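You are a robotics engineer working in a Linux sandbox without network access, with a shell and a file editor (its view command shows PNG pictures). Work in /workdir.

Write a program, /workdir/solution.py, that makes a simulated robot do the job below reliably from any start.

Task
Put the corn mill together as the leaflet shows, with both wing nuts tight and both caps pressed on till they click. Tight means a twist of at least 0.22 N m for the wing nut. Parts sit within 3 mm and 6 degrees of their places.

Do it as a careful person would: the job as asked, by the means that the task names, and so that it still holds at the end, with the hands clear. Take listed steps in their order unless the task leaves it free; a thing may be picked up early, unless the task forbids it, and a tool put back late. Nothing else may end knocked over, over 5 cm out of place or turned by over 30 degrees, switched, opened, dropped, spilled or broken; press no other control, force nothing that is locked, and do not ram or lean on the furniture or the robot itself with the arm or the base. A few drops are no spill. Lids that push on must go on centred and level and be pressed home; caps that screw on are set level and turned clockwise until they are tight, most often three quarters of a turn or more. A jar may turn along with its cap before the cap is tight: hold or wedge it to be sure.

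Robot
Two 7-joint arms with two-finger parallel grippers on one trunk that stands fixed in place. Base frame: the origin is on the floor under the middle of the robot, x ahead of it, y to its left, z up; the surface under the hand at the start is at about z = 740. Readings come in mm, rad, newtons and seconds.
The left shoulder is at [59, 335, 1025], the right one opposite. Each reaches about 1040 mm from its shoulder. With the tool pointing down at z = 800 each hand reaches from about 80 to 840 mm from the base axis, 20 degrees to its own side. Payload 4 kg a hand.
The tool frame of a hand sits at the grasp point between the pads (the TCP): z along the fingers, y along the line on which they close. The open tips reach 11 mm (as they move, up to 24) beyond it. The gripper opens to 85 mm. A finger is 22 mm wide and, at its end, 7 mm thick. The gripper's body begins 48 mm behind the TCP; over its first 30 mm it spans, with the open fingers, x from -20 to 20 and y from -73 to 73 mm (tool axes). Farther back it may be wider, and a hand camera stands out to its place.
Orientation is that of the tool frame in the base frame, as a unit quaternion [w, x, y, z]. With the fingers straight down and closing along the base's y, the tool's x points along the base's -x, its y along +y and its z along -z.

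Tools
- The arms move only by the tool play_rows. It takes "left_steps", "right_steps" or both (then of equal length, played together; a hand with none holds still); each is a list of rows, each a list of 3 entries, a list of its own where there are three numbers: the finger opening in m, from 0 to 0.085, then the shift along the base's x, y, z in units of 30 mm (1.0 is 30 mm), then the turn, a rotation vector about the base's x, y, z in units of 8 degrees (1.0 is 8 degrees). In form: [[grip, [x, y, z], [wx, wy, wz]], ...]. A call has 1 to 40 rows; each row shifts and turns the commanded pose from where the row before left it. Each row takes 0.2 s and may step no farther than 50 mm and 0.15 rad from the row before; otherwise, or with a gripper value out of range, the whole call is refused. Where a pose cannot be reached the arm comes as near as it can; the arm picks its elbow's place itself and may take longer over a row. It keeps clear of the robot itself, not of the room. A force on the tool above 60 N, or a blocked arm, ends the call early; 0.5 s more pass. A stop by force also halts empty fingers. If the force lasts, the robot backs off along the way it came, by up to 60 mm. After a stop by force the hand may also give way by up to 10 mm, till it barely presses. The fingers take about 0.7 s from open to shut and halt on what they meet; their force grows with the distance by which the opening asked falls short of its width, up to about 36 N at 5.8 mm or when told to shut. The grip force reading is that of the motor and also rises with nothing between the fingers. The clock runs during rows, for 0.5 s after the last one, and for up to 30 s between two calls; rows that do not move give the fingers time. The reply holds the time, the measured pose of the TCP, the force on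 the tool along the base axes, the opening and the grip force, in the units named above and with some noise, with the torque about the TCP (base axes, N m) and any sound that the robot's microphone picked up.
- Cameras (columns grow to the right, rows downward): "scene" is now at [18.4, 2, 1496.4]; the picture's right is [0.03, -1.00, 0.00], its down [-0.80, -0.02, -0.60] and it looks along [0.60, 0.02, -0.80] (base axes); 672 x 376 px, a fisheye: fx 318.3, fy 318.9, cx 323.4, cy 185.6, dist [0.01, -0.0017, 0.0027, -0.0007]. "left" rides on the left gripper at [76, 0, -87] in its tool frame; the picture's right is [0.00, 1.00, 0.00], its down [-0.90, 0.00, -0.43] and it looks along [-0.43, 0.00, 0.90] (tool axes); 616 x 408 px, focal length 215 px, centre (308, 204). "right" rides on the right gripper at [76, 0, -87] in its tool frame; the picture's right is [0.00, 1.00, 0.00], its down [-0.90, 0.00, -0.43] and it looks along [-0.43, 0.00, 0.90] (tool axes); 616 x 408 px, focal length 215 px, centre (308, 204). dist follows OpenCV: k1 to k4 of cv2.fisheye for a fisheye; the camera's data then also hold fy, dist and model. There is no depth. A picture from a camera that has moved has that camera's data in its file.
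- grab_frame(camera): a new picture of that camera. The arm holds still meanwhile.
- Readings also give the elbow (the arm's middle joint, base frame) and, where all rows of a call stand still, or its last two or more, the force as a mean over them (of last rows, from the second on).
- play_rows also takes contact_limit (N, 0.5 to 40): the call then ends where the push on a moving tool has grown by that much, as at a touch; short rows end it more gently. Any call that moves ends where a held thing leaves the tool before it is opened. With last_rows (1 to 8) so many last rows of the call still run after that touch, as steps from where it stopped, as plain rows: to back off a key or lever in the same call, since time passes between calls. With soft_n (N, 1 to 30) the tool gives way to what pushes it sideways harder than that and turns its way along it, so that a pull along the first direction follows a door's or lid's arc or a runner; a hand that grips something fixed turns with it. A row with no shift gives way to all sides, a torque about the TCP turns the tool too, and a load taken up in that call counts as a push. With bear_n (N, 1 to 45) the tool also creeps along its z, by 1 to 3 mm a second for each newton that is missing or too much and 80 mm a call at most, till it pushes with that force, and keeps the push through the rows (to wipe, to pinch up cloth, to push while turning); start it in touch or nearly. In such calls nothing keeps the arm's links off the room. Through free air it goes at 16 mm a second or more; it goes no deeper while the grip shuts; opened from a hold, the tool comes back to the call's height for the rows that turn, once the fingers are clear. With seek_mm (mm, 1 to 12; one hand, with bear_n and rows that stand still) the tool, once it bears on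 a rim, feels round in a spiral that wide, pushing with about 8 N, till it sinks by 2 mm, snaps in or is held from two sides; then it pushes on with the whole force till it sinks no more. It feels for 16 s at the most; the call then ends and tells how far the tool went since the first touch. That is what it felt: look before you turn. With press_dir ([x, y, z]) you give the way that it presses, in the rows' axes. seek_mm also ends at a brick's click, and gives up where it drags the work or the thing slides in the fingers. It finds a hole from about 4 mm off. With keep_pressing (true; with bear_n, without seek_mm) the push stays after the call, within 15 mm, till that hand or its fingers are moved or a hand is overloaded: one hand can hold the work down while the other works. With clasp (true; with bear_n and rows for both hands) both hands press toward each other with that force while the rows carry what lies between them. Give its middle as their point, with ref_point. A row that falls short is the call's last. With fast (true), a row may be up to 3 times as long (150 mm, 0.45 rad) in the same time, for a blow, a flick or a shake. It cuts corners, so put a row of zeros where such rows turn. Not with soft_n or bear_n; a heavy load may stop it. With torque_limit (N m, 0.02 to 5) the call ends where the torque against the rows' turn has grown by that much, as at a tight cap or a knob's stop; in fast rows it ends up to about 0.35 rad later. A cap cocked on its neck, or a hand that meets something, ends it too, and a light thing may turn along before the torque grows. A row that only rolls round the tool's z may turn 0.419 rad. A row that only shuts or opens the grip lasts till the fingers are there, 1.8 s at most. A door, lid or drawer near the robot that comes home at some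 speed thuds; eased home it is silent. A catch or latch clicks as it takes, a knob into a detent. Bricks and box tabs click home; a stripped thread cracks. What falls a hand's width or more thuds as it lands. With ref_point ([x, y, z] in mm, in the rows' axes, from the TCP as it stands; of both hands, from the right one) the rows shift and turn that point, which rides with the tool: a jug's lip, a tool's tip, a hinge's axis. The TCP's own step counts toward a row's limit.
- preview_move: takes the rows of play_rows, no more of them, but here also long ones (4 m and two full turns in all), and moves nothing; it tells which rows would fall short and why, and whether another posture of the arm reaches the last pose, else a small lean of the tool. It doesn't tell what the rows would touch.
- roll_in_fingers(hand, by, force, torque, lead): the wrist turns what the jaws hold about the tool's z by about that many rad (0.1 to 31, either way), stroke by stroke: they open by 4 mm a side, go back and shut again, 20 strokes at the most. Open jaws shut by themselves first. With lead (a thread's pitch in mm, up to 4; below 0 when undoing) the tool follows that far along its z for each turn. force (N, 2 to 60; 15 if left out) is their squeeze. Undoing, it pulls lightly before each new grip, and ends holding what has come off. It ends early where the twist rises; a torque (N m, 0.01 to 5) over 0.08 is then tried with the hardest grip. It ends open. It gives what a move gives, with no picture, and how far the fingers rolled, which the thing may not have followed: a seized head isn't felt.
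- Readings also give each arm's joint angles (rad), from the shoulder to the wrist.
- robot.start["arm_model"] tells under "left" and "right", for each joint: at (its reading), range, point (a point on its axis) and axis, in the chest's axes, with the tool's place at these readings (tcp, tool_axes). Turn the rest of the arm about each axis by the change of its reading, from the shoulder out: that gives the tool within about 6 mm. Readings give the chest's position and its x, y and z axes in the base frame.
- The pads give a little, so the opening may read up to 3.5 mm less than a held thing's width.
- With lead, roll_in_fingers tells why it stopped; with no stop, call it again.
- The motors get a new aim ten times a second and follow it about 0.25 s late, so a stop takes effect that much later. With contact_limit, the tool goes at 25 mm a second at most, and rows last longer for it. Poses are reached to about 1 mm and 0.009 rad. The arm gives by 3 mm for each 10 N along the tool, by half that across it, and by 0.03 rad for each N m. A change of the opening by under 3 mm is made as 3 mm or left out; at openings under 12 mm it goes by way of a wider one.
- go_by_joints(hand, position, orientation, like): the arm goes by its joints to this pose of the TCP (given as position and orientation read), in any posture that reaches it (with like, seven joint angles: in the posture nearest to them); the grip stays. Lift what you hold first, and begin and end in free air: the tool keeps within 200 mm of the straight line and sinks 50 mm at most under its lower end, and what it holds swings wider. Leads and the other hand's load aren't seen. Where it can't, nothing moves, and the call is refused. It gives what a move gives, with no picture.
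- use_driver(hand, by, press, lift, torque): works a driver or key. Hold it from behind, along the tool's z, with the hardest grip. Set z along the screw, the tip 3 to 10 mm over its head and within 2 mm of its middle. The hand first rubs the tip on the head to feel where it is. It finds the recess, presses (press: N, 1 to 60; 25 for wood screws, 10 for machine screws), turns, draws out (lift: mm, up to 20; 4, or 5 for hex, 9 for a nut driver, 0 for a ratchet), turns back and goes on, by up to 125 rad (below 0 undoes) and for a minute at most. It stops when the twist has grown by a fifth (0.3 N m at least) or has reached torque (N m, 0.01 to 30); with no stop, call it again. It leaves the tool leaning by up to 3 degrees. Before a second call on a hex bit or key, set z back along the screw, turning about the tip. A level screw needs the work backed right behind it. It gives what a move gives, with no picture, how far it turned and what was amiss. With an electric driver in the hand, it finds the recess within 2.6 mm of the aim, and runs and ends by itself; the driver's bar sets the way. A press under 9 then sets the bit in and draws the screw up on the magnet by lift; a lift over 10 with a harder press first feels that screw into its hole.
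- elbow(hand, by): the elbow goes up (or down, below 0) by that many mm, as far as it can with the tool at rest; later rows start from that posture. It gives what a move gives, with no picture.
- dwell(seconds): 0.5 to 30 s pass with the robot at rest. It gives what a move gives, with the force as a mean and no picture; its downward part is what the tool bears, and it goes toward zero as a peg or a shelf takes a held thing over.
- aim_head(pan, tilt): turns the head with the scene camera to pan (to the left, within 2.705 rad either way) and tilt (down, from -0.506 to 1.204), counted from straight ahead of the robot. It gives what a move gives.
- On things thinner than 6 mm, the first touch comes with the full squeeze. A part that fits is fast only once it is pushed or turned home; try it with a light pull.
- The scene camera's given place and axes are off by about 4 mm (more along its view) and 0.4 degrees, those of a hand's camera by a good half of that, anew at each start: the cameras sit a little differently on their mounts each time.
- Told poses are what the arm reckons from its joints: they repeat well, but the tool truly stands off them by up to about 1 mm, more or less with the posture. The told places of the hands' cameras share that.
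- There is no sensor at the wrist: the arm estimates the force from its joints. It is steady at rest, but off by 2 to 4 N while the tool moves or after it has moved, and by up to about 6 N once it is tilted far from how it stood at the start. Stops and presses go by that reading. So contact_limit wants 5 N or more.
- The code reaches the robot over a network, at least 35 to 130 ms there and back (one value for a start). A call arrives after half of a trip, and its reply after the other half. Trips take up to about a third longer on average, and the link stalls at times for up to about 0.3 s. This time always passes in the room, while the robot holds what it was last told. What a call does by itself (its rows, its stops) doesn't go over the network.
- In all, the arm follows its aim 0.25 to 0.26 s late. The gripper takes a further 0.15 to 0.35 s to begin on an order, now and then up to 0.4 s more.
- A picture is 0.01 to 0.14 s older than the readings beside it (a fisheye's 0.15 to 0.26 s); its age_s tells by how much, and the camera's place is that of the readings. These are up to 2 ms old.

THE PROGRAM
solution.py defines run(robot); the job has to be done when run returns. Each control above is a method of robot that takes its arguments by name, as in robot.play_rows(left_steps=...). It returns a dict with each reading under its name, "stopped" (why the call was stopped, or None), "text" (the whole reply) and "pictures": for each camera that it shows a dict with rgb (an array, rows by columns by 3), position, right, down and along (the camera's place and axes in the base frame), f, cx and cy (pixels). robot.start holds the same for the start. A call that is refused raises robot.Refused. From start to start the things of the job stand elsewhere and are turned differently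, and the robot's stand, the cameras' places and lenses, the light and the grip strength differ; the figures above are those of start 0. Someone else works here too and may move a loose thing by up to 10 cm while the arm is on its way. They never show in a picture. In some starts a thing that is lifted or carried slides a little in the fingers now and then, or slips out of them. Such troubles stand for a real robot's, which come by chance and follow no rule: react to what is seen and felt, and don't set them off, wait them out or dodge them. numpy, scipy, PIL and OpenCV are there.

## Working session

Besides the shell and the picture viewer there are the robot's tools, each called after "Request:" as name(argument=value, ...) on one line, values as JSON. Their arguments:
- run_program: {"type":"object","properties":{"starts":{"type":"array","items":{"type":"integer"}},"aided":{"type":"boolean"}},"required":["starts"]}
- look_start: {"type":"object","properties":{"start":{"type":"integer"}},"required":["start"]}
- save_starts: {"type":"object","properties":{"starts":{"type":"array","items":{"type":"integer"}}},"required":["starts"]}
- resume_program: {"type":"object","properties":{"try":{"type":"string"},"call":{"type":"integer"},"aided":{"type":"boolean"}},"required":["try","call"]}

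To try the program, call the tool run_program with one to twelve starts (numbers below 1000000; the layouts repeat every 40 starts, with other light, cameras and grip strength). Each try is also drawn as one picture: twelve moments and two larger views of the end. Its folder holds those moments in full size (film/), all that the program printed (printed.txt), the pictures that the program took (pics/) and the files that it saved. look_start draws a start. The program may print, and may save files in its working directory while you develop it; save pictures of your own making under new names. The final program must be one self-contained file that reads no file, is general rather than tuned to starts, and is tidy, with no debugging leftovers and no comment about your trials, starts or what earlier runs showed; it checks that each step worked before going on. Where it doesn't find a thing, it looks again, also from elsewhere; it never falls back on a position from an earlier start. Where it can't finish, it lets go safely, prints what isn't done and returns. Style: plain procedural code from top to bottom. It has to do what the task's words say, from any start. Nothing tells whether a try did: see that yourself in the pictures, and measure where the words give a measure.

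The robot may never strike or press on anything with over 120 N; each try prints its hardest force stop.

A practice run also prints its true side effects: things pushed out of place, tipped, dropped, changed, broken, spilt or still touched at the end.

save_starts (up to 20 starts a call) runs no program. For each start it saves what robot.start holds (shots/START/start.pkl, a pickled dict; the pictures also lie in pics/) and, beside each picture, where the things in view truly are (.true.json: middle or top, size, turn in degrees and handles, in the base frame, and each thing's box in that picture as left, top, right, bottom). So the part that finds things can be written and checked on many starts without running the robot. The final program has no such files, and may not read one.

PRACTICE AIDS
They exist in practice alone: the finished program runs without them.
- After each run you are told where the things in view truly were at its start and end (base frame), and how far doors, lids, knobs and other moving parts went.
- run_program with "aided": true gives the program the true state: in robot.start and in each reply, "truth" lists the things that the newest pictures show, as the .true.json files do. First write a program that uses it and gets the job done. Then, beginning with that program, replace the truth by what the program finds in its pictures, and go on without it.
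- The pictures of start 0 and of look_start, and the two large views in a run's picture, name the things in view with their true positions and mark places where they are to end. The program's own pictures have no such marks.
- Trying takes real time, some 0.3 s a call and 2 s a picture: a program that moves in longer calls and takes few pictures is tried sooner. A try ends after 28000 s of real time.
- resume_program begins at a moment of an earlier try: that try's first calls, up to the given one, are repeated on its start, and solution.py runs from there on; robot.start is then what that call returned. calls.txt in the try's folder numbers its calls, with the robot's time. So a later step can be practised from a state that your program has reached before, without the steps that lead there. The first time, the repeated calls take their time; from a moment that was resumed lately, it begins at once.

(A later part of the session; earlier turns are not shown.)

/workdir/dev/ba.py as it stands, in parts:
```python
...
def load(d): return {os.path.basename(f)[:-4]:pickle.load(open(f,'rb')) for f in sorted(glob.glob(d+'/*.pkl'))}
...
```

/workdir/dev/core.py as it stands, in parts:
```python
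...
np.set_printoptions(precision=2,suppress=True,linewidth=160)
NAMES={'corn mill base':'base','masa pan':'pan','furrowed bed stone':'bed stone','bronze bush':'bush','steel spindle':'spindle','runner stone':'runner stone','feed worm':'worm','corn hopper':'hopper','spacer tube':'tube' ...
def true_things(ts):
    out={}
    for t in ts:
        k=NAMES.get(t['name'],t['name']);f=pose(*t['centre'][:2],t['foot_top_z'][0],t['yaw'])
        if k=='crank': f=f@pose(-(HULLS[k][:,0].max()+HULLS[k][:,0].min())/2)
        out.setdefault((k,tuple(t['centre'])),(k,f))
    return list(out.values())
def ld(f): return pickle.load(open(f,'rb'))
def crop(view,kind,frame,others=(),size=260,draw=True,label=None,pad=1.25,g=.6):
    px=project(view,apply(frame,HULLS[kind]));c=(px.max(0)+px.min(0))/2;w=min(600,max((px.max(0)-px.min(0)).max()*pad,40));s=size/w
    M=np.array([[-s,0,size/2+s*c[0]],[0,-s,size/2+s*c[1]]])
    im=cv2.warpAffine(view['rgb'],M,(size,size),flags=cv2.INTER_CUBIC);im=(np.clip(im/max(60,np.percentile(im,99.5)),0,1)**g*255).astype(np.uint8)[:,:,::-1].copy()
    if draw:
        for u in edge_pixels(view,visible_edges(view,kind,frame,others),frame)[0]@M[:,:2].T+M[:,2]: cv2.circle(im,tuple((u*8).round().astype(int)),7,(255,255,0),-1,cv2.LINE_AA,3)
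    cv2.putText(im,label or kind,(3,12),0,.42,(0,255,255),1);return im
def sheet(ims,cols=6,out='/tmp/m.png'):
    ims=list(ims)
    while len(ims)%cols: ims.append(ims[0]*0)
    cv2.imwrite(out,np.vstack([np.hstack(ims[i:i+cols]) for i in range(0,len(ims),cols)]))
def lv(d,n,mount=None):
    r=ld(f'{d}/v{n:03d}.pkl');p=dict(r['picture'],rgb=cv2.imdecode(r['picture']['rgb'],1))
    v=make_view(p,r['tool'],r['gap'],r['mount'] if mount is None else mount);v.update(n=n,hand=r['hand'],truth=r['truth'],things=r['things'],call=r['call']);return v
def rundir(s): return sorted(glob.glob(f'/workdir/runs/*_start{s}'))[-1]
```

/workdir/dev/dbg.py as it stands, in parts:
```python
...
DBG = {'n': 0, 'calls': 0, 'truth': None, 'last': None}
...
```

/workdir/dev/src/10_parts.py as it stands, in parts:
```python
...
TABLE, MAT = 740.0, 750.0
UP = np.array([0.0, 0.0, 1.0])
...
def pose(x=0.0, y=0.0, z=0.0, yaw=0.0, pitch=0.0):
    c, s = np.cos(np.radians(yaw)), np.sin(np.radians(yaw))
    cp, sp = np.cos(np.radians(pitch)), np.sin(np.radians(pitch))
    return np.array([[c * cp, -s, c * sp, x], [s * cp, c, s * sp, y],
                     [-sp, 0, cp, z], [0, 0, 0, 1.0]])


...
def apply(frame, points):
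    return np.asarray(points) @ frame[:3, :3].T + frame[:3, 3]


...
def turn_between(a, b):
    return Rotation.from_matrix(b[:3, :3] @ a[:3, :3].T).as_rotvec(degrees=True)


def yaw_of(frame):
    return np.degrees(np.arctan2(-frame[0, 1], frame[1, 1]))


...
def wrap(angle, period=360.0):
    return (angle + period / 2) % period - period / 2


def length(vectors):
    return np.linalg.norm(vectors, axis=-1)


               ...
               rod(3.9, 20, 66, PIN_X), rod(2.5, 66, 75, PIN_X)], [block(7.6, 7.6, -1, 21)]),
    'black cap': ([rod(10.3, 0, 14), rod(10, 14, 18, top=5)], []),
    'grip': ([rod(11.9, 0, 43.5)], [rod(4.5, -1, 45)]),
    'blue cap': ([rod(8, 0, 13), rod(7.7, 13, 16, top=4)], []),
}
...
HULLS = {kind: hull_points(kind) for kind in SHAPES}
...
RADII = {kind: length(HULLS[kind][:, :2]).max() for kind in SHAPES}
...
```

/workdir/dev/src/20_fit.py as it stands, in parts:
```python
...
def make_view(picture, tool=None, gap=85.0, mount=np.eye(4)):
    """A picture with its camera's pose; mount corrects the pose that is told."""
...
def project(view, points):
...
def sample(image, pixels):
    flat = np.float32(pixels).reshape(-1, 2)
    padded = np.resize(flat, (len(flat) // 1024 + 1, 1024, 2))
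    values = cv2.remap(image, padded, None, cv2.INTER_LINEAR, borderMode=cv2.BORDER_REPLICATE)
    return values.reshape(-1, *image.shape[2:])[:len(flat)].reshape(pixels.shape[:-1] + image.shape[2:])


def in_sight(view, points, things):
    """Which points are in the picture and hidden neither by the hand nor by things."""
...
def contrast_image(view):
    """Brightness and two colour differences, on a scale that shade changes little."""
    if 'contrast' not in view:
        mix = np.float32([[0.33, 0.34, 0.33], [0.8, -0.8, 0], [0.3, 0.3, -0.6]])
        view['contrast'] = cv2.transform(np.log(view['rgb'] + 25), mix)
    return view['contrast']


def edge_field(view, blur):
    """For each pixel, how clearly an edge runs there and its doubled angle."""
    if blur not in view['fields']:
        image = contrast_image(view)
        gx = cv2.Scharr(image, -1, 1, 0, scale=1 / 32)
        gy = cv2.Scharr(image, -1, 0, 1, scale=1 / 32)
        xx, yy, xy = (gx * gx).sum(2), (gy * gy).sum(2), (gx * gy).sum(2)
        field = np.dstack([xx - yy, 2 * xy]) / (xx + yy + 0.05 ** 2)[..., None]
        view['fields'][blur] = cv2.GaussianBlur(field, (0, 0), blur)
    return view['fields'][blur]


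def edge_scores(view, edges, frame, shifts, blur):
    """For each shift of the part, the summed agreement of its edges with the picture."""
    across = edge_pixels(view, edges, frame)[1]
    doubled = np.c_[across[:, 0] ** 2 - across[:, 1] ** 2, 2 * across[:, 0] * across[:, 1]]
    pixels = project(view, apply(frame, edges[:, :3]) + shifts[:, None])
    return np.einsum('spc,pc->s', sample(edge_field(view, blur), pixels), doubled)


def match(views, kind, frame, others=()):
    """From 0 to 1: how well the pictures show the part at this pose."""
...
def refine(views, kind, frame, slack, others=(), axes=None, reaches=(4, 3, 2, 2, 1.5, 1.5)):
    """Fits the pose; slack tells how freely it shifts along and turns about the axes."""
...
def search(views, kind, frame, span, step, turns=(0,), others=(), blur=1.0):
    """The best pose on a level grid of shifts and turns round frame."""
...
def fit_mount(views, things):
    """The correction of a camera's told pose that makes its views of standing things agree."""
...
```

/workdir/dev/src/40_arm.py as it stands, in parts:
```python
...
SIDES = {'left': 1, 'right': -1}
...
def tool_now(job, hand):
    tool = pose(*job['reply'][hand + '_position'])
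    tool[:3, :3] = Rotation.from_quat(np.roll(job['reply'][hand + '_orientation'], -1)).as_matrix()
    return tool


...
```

```bash
cd /workdir; head -14 runs/007_start4/printed.txt | cut -c1-260; echo; head -8 runs/007_start8/printed.txt | cut -c1-260; cd dev; python3 - <<'E'
from core import *
cv2.imwrite('/tmp/m.png',np.hstack([lv(rundir(s),1)['rgb'][:,:,::-1] for s in (4,6)]))
E
```

```text
    #1 4.8 r {} [367.9, -534.4, 1101.4] F [-1.2, 2.2, -0.1] Tz -0.01 gap 85.2 | stops so far: 1, the hardest at 64 N / stopped in row 21 (right hand): the force on the tool passed its limit at 64 N (the readings are from after the stop); the commanded pose is 
   travel short right [36.6 61.   1.6] [2.8 6.  0.1] [-0.457, 0.049, 0.157, 1.639, -0.028, 1.342, 1.84] [198.  10.  85. 103.]
    #2 13.4 l {} [342.7, 581.8, 1099.4] F [-0.4, -1.6, -0.2] Tz -0.29 gap 85.2 | stops so far: 1, the hardest at 64 N
    #3 14.8 l {} [332.8, 595.8, 1099.9] F [1.2, -1.9, -0.6] Tz -0.04 gap 85.2 | stops so far: 1, the hardest at 64 N
['stopped', 'text', 'taken', 'truth', 'pictures'] []
    #6 17.5 r {} [364.9, -533.4, 1100.6] F [-1.2, -0.1, -2.0] Tz 0.23 gap 85.2 | stops so far: 2, the hardest at 65 N / stopped in row 4 (right hand): the force on the tool passed its limit at 65 N (the readings are from after the stop); the commanded pose is 
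   travel short right [33.6 62.   0.8] [ 2.3  4.  -0.8] [-0.452, 0.066, 0.159, 1.618, -0.019, 1.379, 1.85] [198.  10.  85. 103.]
    #7 21.6 l {} [293.9, 569.9, 988.0] F [0.1, -0.6, -0.3] Tz -0.09 gap 85.2 | stops so far: 2, the hardest at 65 N
left [294. 569. 988.] 180 0 [307.  12.  64. -31.] [-22.   8.  27. 111.  -4.  63.  51.]
    #9 23.8 l {} [484.7, 568.2, 988.0] F [-1.2, -0.7, 0.4] Tz -0.07 gap 85.2 | stops so far: 2, the hardest at 65 N
left [484. 569. 988.] 180 0 [181.  13.  72. -18.] [-16.  27.  21.  83. -10.  72.  38.]
    #11 25.9 l {} [483.2, 369.6, 987.8] F [-0.2, 1.7, -0.4] Tz -0.23 gap 85.2 | stops so far: 2, the hardest at 65 N
left [484. 369. 988.] 180 0 [232.  13.  68.   8.] [ 8. 19. 19. 95. -6. 67. 12.]
    #13 28.1 l {} [294.9, 369.2, 987.8] F [0.2, -1.2, -1.4] Tz -0.15 gap 85.2 | stops so far: 2, the hardest at 65 N

    #1 5.0 r {} [374.1, -525.5, 1100.2] F [0.1, -0.9, 2.7] Tz 0.18 gap 85.1 | stops so far: 1 / stopped in row 22 (right hand): the arm was blocked (hand on something outside); the commanded pose is now the measured one
   travel short right [43.9 69.9  0.4] [ 1.6  2.4 -5.2] [-0.684, 0.105, -0.14, 1.576, 0.014, 1.412, 1.857] [198.  10.  85. 103.]
    #2 10.2 l {} [326.7, 593.9, 1099.7] F [0.5, -1.0, -0.3] Tz 0.04 gap 85.1 | stops so far: 1
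['stopped', 'text', 'taken', 'truth', 'pictures'] []
    #5 13.1 r {} [376.5, -526.5, 1101.0] F [0.9, 1.0, 0.2] Tz -0.01 gap 85.1 | the right forearm leant on something, up to 9 N / stops so far: 2 / stopped in row 4 (right hand): the arm was blocked (hand on something outside); the commanded pose is now the mea
   travel short right [46.3 68.9  1.2] [ 1.7  2.8 -3.3] [-0.672, 0.105, -0.127, 1.573, 0.012, 1.407, 1.824] [198.  10.  85. 103.]
    #6 17.2 l {} [434.8, 582.9, 987.1] F [1.0, -0.4, -0.1] Tz 0.02 gap 85.1 | stops so far: 2
left [435. 582. 988.] 180 0 [207.  13.  70. -21.] [-56.  26. -32.  89.  14.  69.  21.][ WARN:0@0.323] global loadsave.cpp:1063 imwrite_ Unsupported depth image for selected encoder is fallbacked to CV_8U.
```

View /tmp/m.png

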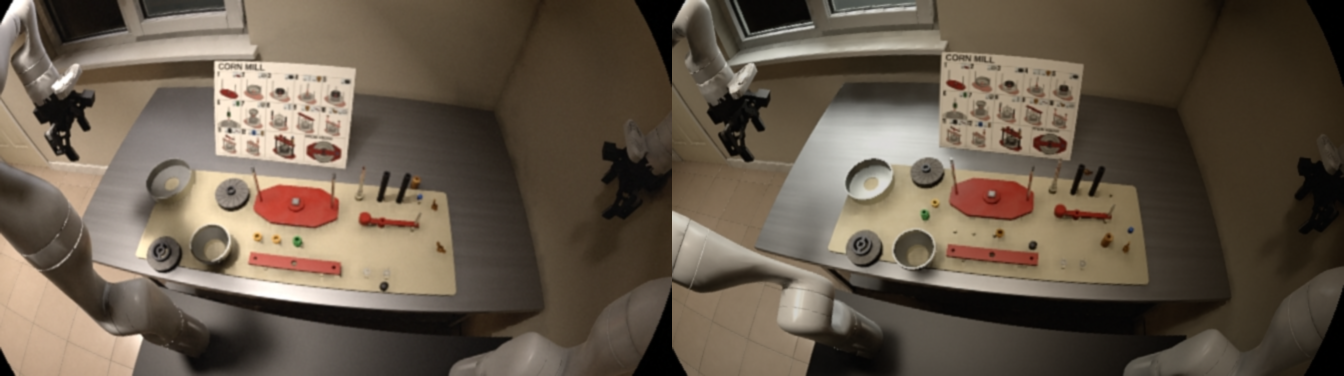

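```bash
cd /workdir/dev; cat >> core.py <<'E'
import json
def start_truth(s): return true_things(sum([json.load(open(f))['things'] for f in glob.glob(f'/workdir/shots/{s}/pics/*.true.json')],[]))
def start_views(s):
    d=ld(f'/workdir/shots/{s}/start.pkl');return [make_view(d['pictures']['scene'])]+[make_view(d['pictures'][h],tool_now({'reply':d},h)) for h in SIDES]
E
python3 - <<'E'
from core import *
PT={'base':[(50,20,16),(-50,-20,16),(50,-20,16)],'bridge':[(50,0,10),(-50,0,10)],'crank':[(-48,0,34),(40,0,20)],'bush':[(8,0,20),(-8,0,20)],'worm':[(7,0,30),(-7,0,30)],'grip':[(8,0,44),(-8,0,44)],'bed stone':[(30,0,24)],'hopper':[(40,0,32)],'pan':[(50,0,3.1),(-50,0,3.1)],'tube':[(0,0,122)]}
A={k:[] for k in PT};A['mat']=[];A['table']=[];ims=[]
for s in range(20):
    T=start_truth(s)
    for v in start_views(s):
        px=v['rgb'][::4,::4].reshape(-1,3);px=px[px.max(1)<250];L=px.sum(1);w=np.median(px[L>np.percentile(L,75)],0)
        def f(c): l=np.log((c+8)/(w+8));return np.c_[l.mean(1),l[:,0]-l[:,1],l[:,1]-l[:,2]]
        for k,fr in T:
            if k in PT:
                P=apply(fr,PT[k]);P=P[in_sight(v,P,T)]
                if len(P) and (v['tool'] is not None or k=='base'):A[k]+=list(f(sample(v['rgb'],project(v,P))))
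            if k=='bridge' and v['tool'] is not None:
                for nm,P in (('mat',[(x,28,-7) for x in range(-100,101,20)]),('table',[(x,-62,-17) for x in range(-100,101,50)])):
                    P=apply(fr,P);P=P[in_sight(v,P,T)]
                    if len(P):A[nm]+=list(f(sample(v['rgb'],project(v,P))))
    if s>=4: ims.append(cv2.resize(start_views(s)[1+s%2]['rgb'][20:300,::-1][::-1,:,::-1],None,fx=.62,fy=.62,interpolation=cv2.INTER_AREA).astype(np.uint8))
for k in A: print(k,len(A[k]),*np.percentile(A[k],[2,10,50,90,98],axis=0).T)
sheet(ims,4)
E
```

```text
base 168 [-1.41 -1.15 -0.68 -0.47 -0.34] [0.46 0.65 0.85 1.03 1.22] [-0.05 -0.    0.09  0.17  0.22]
bridge 71 [-1.36 -1.16 -0.73 -0.14  0.05] [0.18 0.33 0.69 1.03 1.13] [-0.09 -0.08  0.03  0.17  0.23]
crank 70 [-1.77 -1.51 -0.96 -0.39 -0.13] [0.28 0.44 1.01 1.21 1.31] [-0.09 -0.07  0.11  0.25  0.31]
bush 153 [-1.6  -1.16 -0.41  0.02  0.2 ] [-0.04  0.02  0.19  0.32  0.45] [0.03 0.14 0.47 0.8  1.08]
worm 78 [-2.3  -1.41 -0.57 -0.17  0.04] [-0.95 -0.73 -0.49 -0.16 -0.05] [0.04 0.14 0.35 0.54 0.83]
grip 48 [-2.31 -1.44 -0.85 -0.43 -0.29] [0.1  0.15 0.23 0.37 0.46] [-0.    0.22  0.41  0.53  0.58]
bed stone 34 [-1.05 -0.89 -0.4  -0.25 -0.21] [-0.06 -0.05 -0.01  0.01  0.02] [-0.12 -0.1  -0.07 -0.03 -0.01]
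hopper 23 [-0.97 -0.83 -0.59 -0.38 -0.28] [-0.07 -0.04 -0.01  0.02  0.03] [-0.05 -0.03  0.03  0.08  0.12]
pan 39 [-0.58 -0.24 -0.09  0.16  0.24] [-0.09 -0.08 -0.04 -0.02  0.01] [-0.13 -0.1  -0.07 -0.02  0.01]
tube 54 [-2.62 -2.51 -1.87 -1.38 -1.01] [-0.09 -0.06 -0.01  0.04  0.08] [-0.2  -0.14 -0.09 -0.02  0.01]
mat 427 [-0.71 -0.55 -0.14  0.05  0.12] [-0.03 -0.01  0.01  0.04  0.1 ] [-0.    0.01  0.06  0.11  0.15]
table 139 [-0.69 -0.45 -0.03  0.3   0.44] [-0.1  -0.08 -0.05 -0.02  0.01] [-0.17 -0.15 -0.1  -0.05 -0.04]
```

View /tmp/m.png

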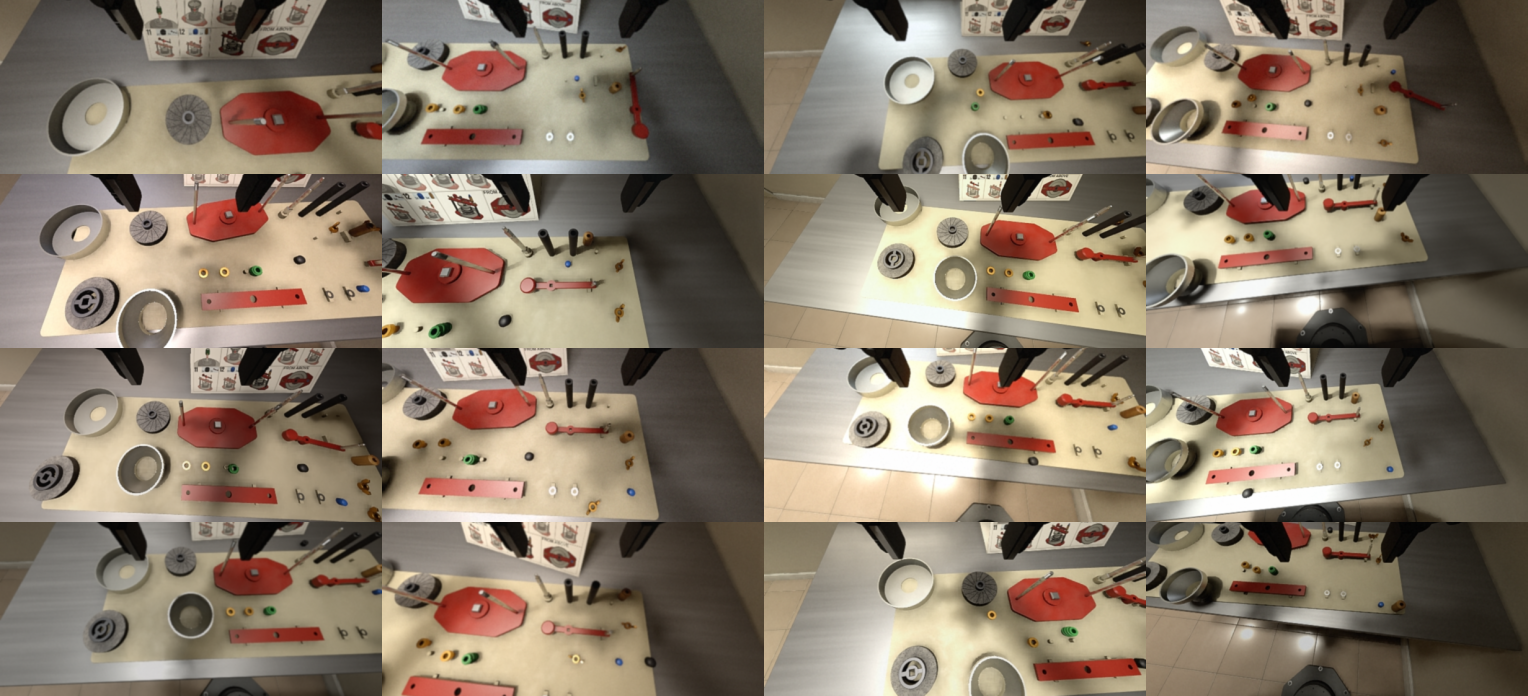

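```bash
cd /workdir/dev; python3 - <<'E'
s=open('src/20_fit.py').read()
a=s.index('def edge_field(');b=s.index('def edge_scores')
s=s[:a]+'''def edge_directions(image):
    """For each pixel, how clearly an edge runs there and its doubled angle."""
    gx = cv2.Scharr(image, -1, 1, 0, scale=1 / 32)
    gy = cv2.Scharr(image, -1, 0, 1, scale=1 / 32)
    xx, yy, xy = (np.einsum('ijc,ijc->ij', a, b) for a, b in ((gx, gx), (gy, gy), (gx, gy)))
    return np.dstack([xx - yy, 2 * xy]) / (xx + yy + 0.04 ** 2)[..., None]


def edge_field(view, blur):
    if blur not in view['fields']:
        view['fields'][blur] = cv2.GaussianBlur(edge_directions(contrast_image(view)), (0, 0), blur)
    return view['fields'][blur]


'''+s[b:]
open('src/20_fit.py','w').write(s)
E
cat > src/30_find.py <<'E'


# ---------------------------------------------------------------- finding the parts

# How many there are, colour, height above what it stands on, the turn after which it
# looks the same (0 if round) and telling circles (radius, height); large parts first.
LOOKS = {
    'base': (1, 'red', 0, 180, [(55, 15)]),
    'bridge': (1, 'red', 7, 180, [(7.3, 10), (16, 10)]),
    'crank': (1, 'red', 0, 360, [(11, 20)]),
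    'pan': (1, None, 0, 0, [(75, 36), (24.6, 2)]),
    'hopper': (1, None, 0, 0, [(51, 60), (29, 5)]),
    'runner stone': (1, None, 0, 180, [(50, 23.5), (21.2, 38)]),
    'bed stone': (1, None, 0, 0, [(50, 23.5), (7.3, 38)]),
    'tube': (2, 'black', 0, 0, [(9, 122), (9, 60)]),
    'worm': (1, 'green', 0, 0, [(10, 28)]),
    'grip': (1, 'brown', 0, 0, [(12, 44)]),
    'bush': (2, 'brown', 0, 0, [(11, 20)]),
    'wing nut': (2, 'brown', 0, 180, [(8.4, 10)]),
    'blue cap': (1, 'blue', 0, 0, [(8, 8)]),
    'black cap': (1, 'black', 0, 0, [(10, 8)]),
    'spindle': (1, None, 0, 90, [(9, 10), (5, 60), (5, 100), (4, 132)]),
    'washer': (2, None, 7, 0, [(8, 1.6), (4.3, 1.6)]),
}
CELL = 2.0


def colour_map(view, colour):
    """From 0 to 1, how much each pixel has the colour; the bright pixels count as white."""
    if colour not in view['fields']:
        pixels = view['rgb'][::4, ::4].reshape(-1, 3)
        pixels = pixels[pixels.max(1) < 250]
        white = np.median(pixels[pixels.sum(1) >= np.percentile(pixels.sum(1), 75)], 0)
        r, g, b = cv2.split(np.log((view['rgb'] + 8) / (white + 8)))
        margin = {'red': lambda: np.minimum(r - 2 * g + b, r - g) - 0.2,
                  'brown': lambda: np.minimum(np.minimum(g - b - 0.2, r - g + 0.05), 2 * g - b - r + 0.25),
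                  'green': lambda: np.minimum(g - r - 0.15, g - b),
                  'blue': lambda: np.minimum(b - g - 0.22, g - r),
                  'black': lambda: np.minimum((-0.6 - g) / 3, b - r + 0.15)}[colour]()
        view['fields'][colour] = np.clip(margin / 0.15, 0, 1)
    return view['fields'][colour]


def colour_share(views, kind, frame, others=()):
    """How much of the part's place in the pictures has its colour."""
    if LOOKS[kind][1] is None:
        return 1.0
    shares = []
    for view in views:
        points = apply(frame, HULLS[kind] * 0.8)
        points = points[in_sight(view, points, others)]
        shares += list(sample(colour_map(view, LOOKS[kind][1]), project(view, points)))
    return np.mean(shares) if shares else 0.0


def likeness(views, kind, frame, others=()):
    colour = min(1.0, 0.15 + 1.5 * colour_share(views, kind, frame, others))
    return match(views, kind, frame, others) * colour


def outlook(view, points):
    """How well a view is placed to show points: near, from above and past the hand."""
    if 'open' not in view['fields']:
        mask = np.zeros(view['rgb'].shape[:2], np.float32)
        mask[6:-6 if view['tool'] is None else 245, 6:-6] = 1
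        view['fields']['open'] = mask
    to_eye = view['camera'][:3, 3] - points
    sharpness = (view['focal'][0] * to_eye[..., 2] / (to_eye ** 2).sum(-1)) ** 2
    return sample(view['fields']['open'], project(view, points)) * sharpness


def best_views(views, point, count):
    return sorted(views, key=lambda view: -outlook(view, point[None])[0])[:count]


def likely_places(views, kind, region, known):
    """The places in region (x0, y0, x1, y1), best first, with the part's circles and colour."""
    _, colour, raised, _, circles = LOOKS[kind]
    x, y = np.float32(np.mgrid[region[0]:region[2]:CELL, region[1]:region[3]:CELL])
    total, weights = np.zeros(x.shape), np.full(x.shape, 0.03)
    for view, (radius, height) in itertools.product(views, circles):
        plane = np.dstack([x, y, np.full_like(x, MAT + raised + height)])
        pixels = project(view, plane)
        reach = int(radius / CELL) + 3
        v, u = np.mgrid[-reach:reach + 1, -reach:reach + 1]
        ring = np.exp(-(np.hypot(u, v) - radius / CELL) ** 2 / 1.2)
        kernel = ring / ring.sum() * np.exp(2j * np.arctan2(v, u))
        field = edge_directions(sample(contrast_image(view), pixels))
        score = cv2.filter2D(field[..., 0], -1, kernel.real) + cv2.filter2D(field[..., 1], -1, kernel.imag)
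        if colour:
            disc = np.hypot(u, v) <= radius / CELL
            share = cv2.filter2D(sample(colour_map(view, colour), pixels), -1, disc / disc.sum())
            score = (score + 0.3) * (share + 0.1)
        weight = outlook(view, plane)
        total, weights = total + weight * score, weights + weight
    score = total / weights
    peaks = (score == cv2.dilate(score, np.ones((9, 9)))) & (score > 0.04)
    places = np.c_[x[peaks], y[peaks], np.full(peaks.sum(), MAT + raised)][np.argsort(-score[peaks])]
    for other, frame in known:
        footprint = cv2.convexHull(np.float32(apply(frame, HULLS[other])[:, :2]))
        places = [place for place in places if cv2.pointPolygonTest(footprint, place[:2], True) < -6]
    return places


def standing_slack(kind, height=0.0):
    return [5, 5, height, 0, 0, 10 if LOOKS[kind][3] else 0]


def fit_standing(views, kind, place, span, known):
    """The pose and likeness of a part that stands near place, on the mat or beside it."""
    period = LOOKS[kind][3]
    turns = np.arange(0, period or 1, np.clip(500 / RADII[kind], 4, 15))
    best = (-1.0, None)
    for level in (0, TABLE - MAT) if RADII[kind] < 60 else (0,):
        frame = pose(*(place + level * UP))
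        if period and LOOKS[kind][1]:
            turns = sorted(turns, key=lambda turn: -colour_share(views[:2], kind, frame @ pose(yaw=turn)))[:7]
        frame = search(views, kind, frame, span, max(2, span / 8), turns, known, 1.3)
        frame = refine(views, kind, frame, standing_slack(kind), known, reaches=(3, 2, 2, 1.5))
        score = likeness(views, kind, frame, known)
        if score > best[0]:
            best = (score, frame)
    return best


def find_parts(views, kind, count, region, known):
    """The poses of up to count standing parts of a kind, apart from the known things."""
    span = 16 if RADII[kind] > 60 else 6
    places = likely_places(views, kind, region, known)[:count + 3]
    fits = [fit_standing(best_views(views, place, 3), kind, place, span, known) for place in places]
    found = []
    print('   find', kind, [(round(float(s), 2), f[:3, 3].round().tolist()) for s, f in fits])  # DBG
    for score, frame in sorted(fits, key=lambda fit: -fit[0]):
        if score > 0.2 and all(length((frame - other)[:2, 3]) > 15 for other in found):
            found.append(frame)
    return found[:count]
E
cat > t1.py <<'E'
import core
from core import *
core.print=lambda *a:L.append(a)
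for s in range(20):
    L=[];t=time.time();f=find_parts(start_views(s),'base',1,(250,-350,950,550),[]);tr=[x for k,x in start_truth(s) if k=='base'][0]
    print(s,(f[0]-tr)[:2,3],round(wrap(yaw_of(f[0])-yaw_of(tr),180),1),[a for a,b in L[0][2]],round(time.time()-t,1),end=' | ' if s%2==0 else '\n')
E
python3 t1.py
cat > t2.py <<'E'
import core
from core import *
core.print=lambda *a:L.append(a)
for s in map(int,sys.argv[1:]):
    L=[];d=rundir(s);T=start_truth(s);t=time.time()
    base=find_parts(start_views(s),'base',1,(250,-350,950,550),[])[0]
    V=[]
    for n0 in (2,10):
        m,(b,)=fit_mount([lv(d,n) for n in range(n0+2,n0+8)],[('base',base)]);print(m[:3,3],turn_between(np.eye(4),m),b[:2,3],end=' ; ')
        V+=[lv(d,n,m) for n in range(n0,n0+8)]
    known=[('base',b)];x,y=b[:2,3];print('t',round(time.time()-t))
    for k in list(LOOKS)[1:]:
        L=[];fs=find_parts(V,k,LOOKS[k][0],(x-380,y-560,x+220,y+580),known);known+=[(k,f) for f in fs]
        tr=[x for kk,x in T if kk==k]
        err=[min(((f-x)[:3,3] for x in tr),key=length).round().tolist() if tr else f[:3,3].round().tolist() for f in fs]
        print('  ',k,err,round(wrap(yaw_of(fs[0])-yaw_of(tr[0]),LOOKS[k][3])) if tr and fs and LOOKS[k][3] else '',[a for a,b in L[0][2]])
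    print('t',round(time.time()-t))
E
python3 t2.py 4 8
```

```text
Traceback (most recent call last):
  File "/workdir/dev/t1.py", line 6, in <module>
    print(s,(f[0]-tr)[:2,3],round(wrap(yaw_of(f[0])-yaw_of(tr),180),1),[a for a,b in L[0][2]],round(time.time()-t,1),end=' | ' if s%2==0 else '\n')
             ~^^^
IndexError: list index out of range
Traceback (most recent call last):
  File "/workdir/dev/t2.py", line 6, in <module>
    base=find_parts(start_views(s),'base',1,(250,-350,950,550),[])[0]
         ~~~~~~~~~~~~~~~~~~~~~~~~~~~~~~~~~~~~~~~~~~~~~~~~~~~~~~~~~^^^
IndexError: list index out of range
```

```bash
cd /workdir/dev; python3 - <<'E'
from core import *
V=start_views(0);tr=[x for k,x in start_truth(0) if k=='base'][0]
print(likely_places(V,'base',(250,-350,950,550),[])[:4],tr[:3,3])
find_parts(V,'base',1,(250,-350,950,550),[])
for v in V: print(match([v],'base',tr),colour_share([v],'base',tr),match([v],'base',refine([v],'base',tr,[5,5,0,0,0,5])))
E
```

```text
[[666. 124. 750.]
 [678. 102. 750.]
 [664.  24. 750.]
 [676.   4. 750.]] [671.  63. 750.]
   find base [(0.05, [678.0, 108.0, 750.0]), (0.19, [676.0, 88.0, 750.0]), (0.12, [675.0, 26.0, 750.0]), (0.06, [695.0, -12.0, 750.0])]
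0.32002405488907176 0.7160208 0.568808557950715
0.5928866950894769 0.7931099 0.6750047664044624
0.5608690769057098 0.9187405 0.7496398211324761
```

```bash
cd /workdir/dev; python3 - <<'E'
s=open('src/30_find.py').read()
s=s.replace("[(55, 15)]","[(23, 22), (40, 15)]").replace("span = 16 if RADII[kind] > 60 else 6","span = 45 if RADII[kind] > 90 else 6").replace("max(2, span / 8)","max(2, span / 15)")
open('src/30_find.py','w').write(s)
E
export OMP_NUM_THREADS=1 OPENBLAS_NUM_THREADS=1; python3 t1.py > /tmp/o1 & python3 t2.py 4 8; wait; cat /tmp/o1
```

```text
[-1.4   0.45 -4.74] [-0.31  0.2   0.45] [463.47 140.42] ; [ 1.33 -2.46 -1.47] [-0.67  0.11  0.14] [463.66 138.72] ; t 11
   bridge [[-2.0, 0.0, 0.0]] 0 [0.32, 0.31, 0.1, 0.66]
   crank [[2.0, 1.0, 0.0]] 1 [0.36, 0.47, 0.07, 0.06]
   pan [[2.0, -2.0, 0.0]]  [0.7, 0.27, 0.17, 0.16]
   hopper [[1.0, -0.0, 0.0]]  [0.63, 0.08, 0.24, 0.17]
   runner stone [[1.0, -1.0, 0.0]] -7 [0.68, 0.18, 0.18, 0.19]
   bed stone [[1.0, -2.0, 0.0]]  [0.73, 0.46, 0.22, 0.32]
   tube []  [-0.01, 0.08, 0.03, 0.03, 0.05]
   worm [[-1.0, 0.0, 0.0]]  [0.72, 0.1, 0.09, 0.06]
   grip [[0.0, -1.0, 10.0]]  [0.71, 0.12, 0.15, 0.09]
   bush [[-1.0, 0.0, 0.0], [44.0, -429.0, 0.0]]  [0.42, 0.42, 0.18, 0.21, 0.05]
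   wing nut [[522.0, -238.0, 750.0]]  [0.25, 0.05, 0.09, 0.07, 0.04]
   blue cap [[546.0, -193.0, 750.0]]  [0.47, 0.06, 0.09, 0.02]
   black cap [[269.0, -106.0, 750.0]]  [0.67, 0.23, 0.17, 0.15]
   spindle [[8.0, -117.0, -10.0]] -3 [0.28, 0.05, 0.03, 0.16]
   washer [[-1.0, 0.0, 0.0], [44.0, 289.0, 0.0]]  [0.55, 0.26, 0.41, 0.32, 0.4]
t 67
[-1.12  0.    0.96] [-0.08 -0.1  -0.28] [604.53 162.05] ; [ 1.55 -2.82  0.5 ] [-0.06 -0.13 -0.08] [604.63 162.28] ; t 10
   bridge [[1.0, 0.0, 0.0]] 0 [0.33, 0.39, 0.82, 0.09]
   crank [[-0.0, -0.0, 0.0]] 0 [0.66, 0.27, 0.08, 0.09]
   pan [[0.0, 0.0, 0.0]]  [0.7, 0.17, 0.16, 0.05]
   hopper [[-0.0, 0.0, 0.0]]  [0.69, 0.2, 0.11, 0.08]
   runner stone [[0.0, -1.0, 0.0]] 2 [0.72, 0.12, 0.11, 0.04]
   bed stone [[0.0, -0.0, 0.0]]  [0.72, 0.35, 0.19, 0.08]
   tube [[0.0, -0.0, 0.0]]  [-0.01, 0.31, -0.01, 0.06, 0.03]
   worm [[0.0, 0.0, 0.0]]  [0.71, 0.1, 0.09, 0.03]
   grip [[1.0, 0.0, 0.0]]  [0.71, 0.05, 0.27, 0.04]
   bush [[1.0, 0.0, 0.0], [124.0, -329.0, -10.0]]  [0.69, 0.33, 0.39, 0.41, 0.02]
   wing nut [[580.0, -244.0, 750.0]]  [0.38, 0.1, 0.06, 0.04, 0.04]
   blue cap [[417.0, -134.0, 750.0]]  [0.66, 0.11, 0.05, 0.09]
   black cap [[483.0, -9.0, 750.0]]  [0.79, 0.11, 0.09, 0.1]
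   spindle []  [0.05, 0.03, -0.02, -0.04]
   washer [[-0.0, -0.0, 0.0], [46.0, 236.0, 0.0]]  [0.58, 0.51, 0.47, 0.25, 0.19]
t 62Traceback (most recent call last):
  File "/workdir/dev/t1.py", line 6, in <module>
    print(s,(f[0]-tr)[:2,3],round(wrap(yaw_of(f[0])-yaw_of(tr),180),1),[a for a,b in L[0][2]],round(time.time()-t,1),end=' | ' if s%2==0 else '\n')
             ~^^^
IndexError: list index out of range
```

```bash
cd /workdir/dev; sed -i 's/^    peaks = (score == cv2.dilate/    MAPS[kind] = score  # DBG\n&/; s/^CELL = 2.0/&\nMAPS = {}  # DBG/' src/30_find.py; cat > t3.py <<'E'
from core import *
def survey_views(s):
    d=rundir(s) if len(sys.argv)<0 else glob.glob(f'/workdir/runs/007_start{s}')[0];T=start_truth(s);V=[]
    for n0 in (2,10):
        m,(b,)=fit_mount([lv(d,n) for n in range(n0+2,n0+8)],[t for t in T if t[0]=='base'])
        V+=[lv(d,n,m) for n in range(n0,n0+8)]
    return V,T,b
if __name__=='__main__':
    V,T,b=survey_views(8);x,y=b[:2,3];ims=[]
    reg=(x-380,y-560,x+220,y+200)
    for k in ('tube','spindle','wing nut','washer'):
        likely_places(V,k,reg,[]);im=cv2.cvtColor(np.uint8(np.clip(MAPS[k]/MAPS[k].max(),0,1)*255),cv2.COLOR_GRAY2BGR)
        for kk,f in T:
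            if kk==k: cv2.circle(im,(int((f[1,3]-reg[1])/2),int((f[0,3]-reg[0])/2)),9,(0,0,255))
        ims.append(im[::-1,::-1][:300,:380])
    top=np.hstack(ims);ims=[]
    for k,f in T:
        if k in('tube','spindle','washer','bush'):
            vs=best_views(V,f[:3,3],3);print(k,[round(match([v],k,f),2) for v in vs],colour_share(vs,k,f))
            if k!='bush' and len(ims)<8: ims+=[crop(v,k,f,size=190,draw=False,pad=2.5 if k=='washer' else 1.2) for v in vs[:2]]
    cv2.imwrite('/tmp/m.png',np.vstack([top,np.hstack(ims)]))
E
python3 t3.py
```

```text
bush [np.float64(0.56), np.float64(0.76), np.float64(0.7)] 0.6177165
bush [np.float64(0.8), np.float64(0.75), np.float64(0.62)] 0.19047832
spindle [np.float64(0.35), np.float64(0.36), np.float64(0.48)] 1.0
tube [np.float64(0.79), np.float64(0.78), np.float64(0.74)] 0.17883097
tube [np.float64(0.79), np.float64(0.86), np.float64(0.51)] 0.28094754
washer [np.float64(0.57), np.float64(0.64), np.float64(0.51)] 1.0
washer [np.float64(0.13), np.float64(0.72), np.float64(0.0)] 1.0
```

View /tmp/m.png

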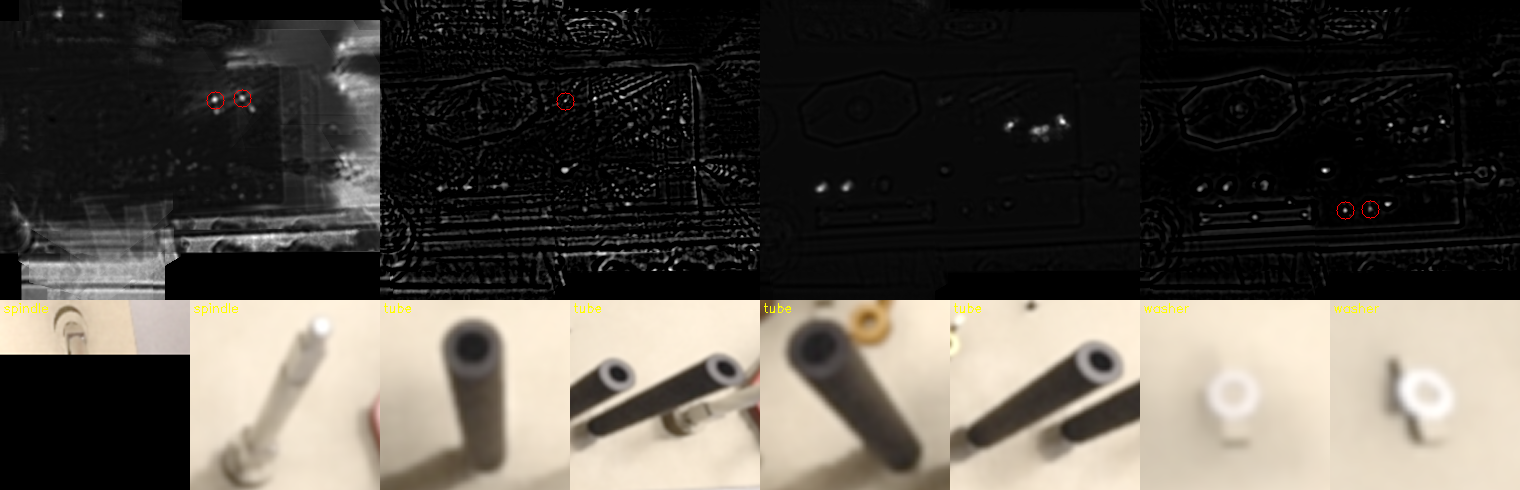

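```bash
cd /workdir; ls; ls dev dev/src; wc -l dev/src/* dev/*.py
```

```text
dev
pics
runs
shots
solution.py
start0
dev:
ba.py
build.py
core.py
dbg.py
dims.py
kin.py
lib0.py
meas.py
mont.py
src
t1.py
t2.py
t3.py
t_survey.py
things1.pkl

dev/src:
10_parts.py
20_fit.py
30_find.py
40_arm.py
  231 dev/src/10_parts.py
  201 dev/src/20_fit.py
  138 dev/src/30_find.py
  208 dev/src/40_arm.py
   62 dev/ba.py
    7 dev/build.py
   31 dev/core.py
   34 dev/dbg.py
   69 dev/dims.py
   20 dev/kin.py
   55 dev/lib0.py
   21 dev/meas.py
   11 dev/mont.py
    6 dev/t1.py
   17 dev/t2.py
   21 dev/t3.py
   21 dev/t_survey.py
 1153 total
```

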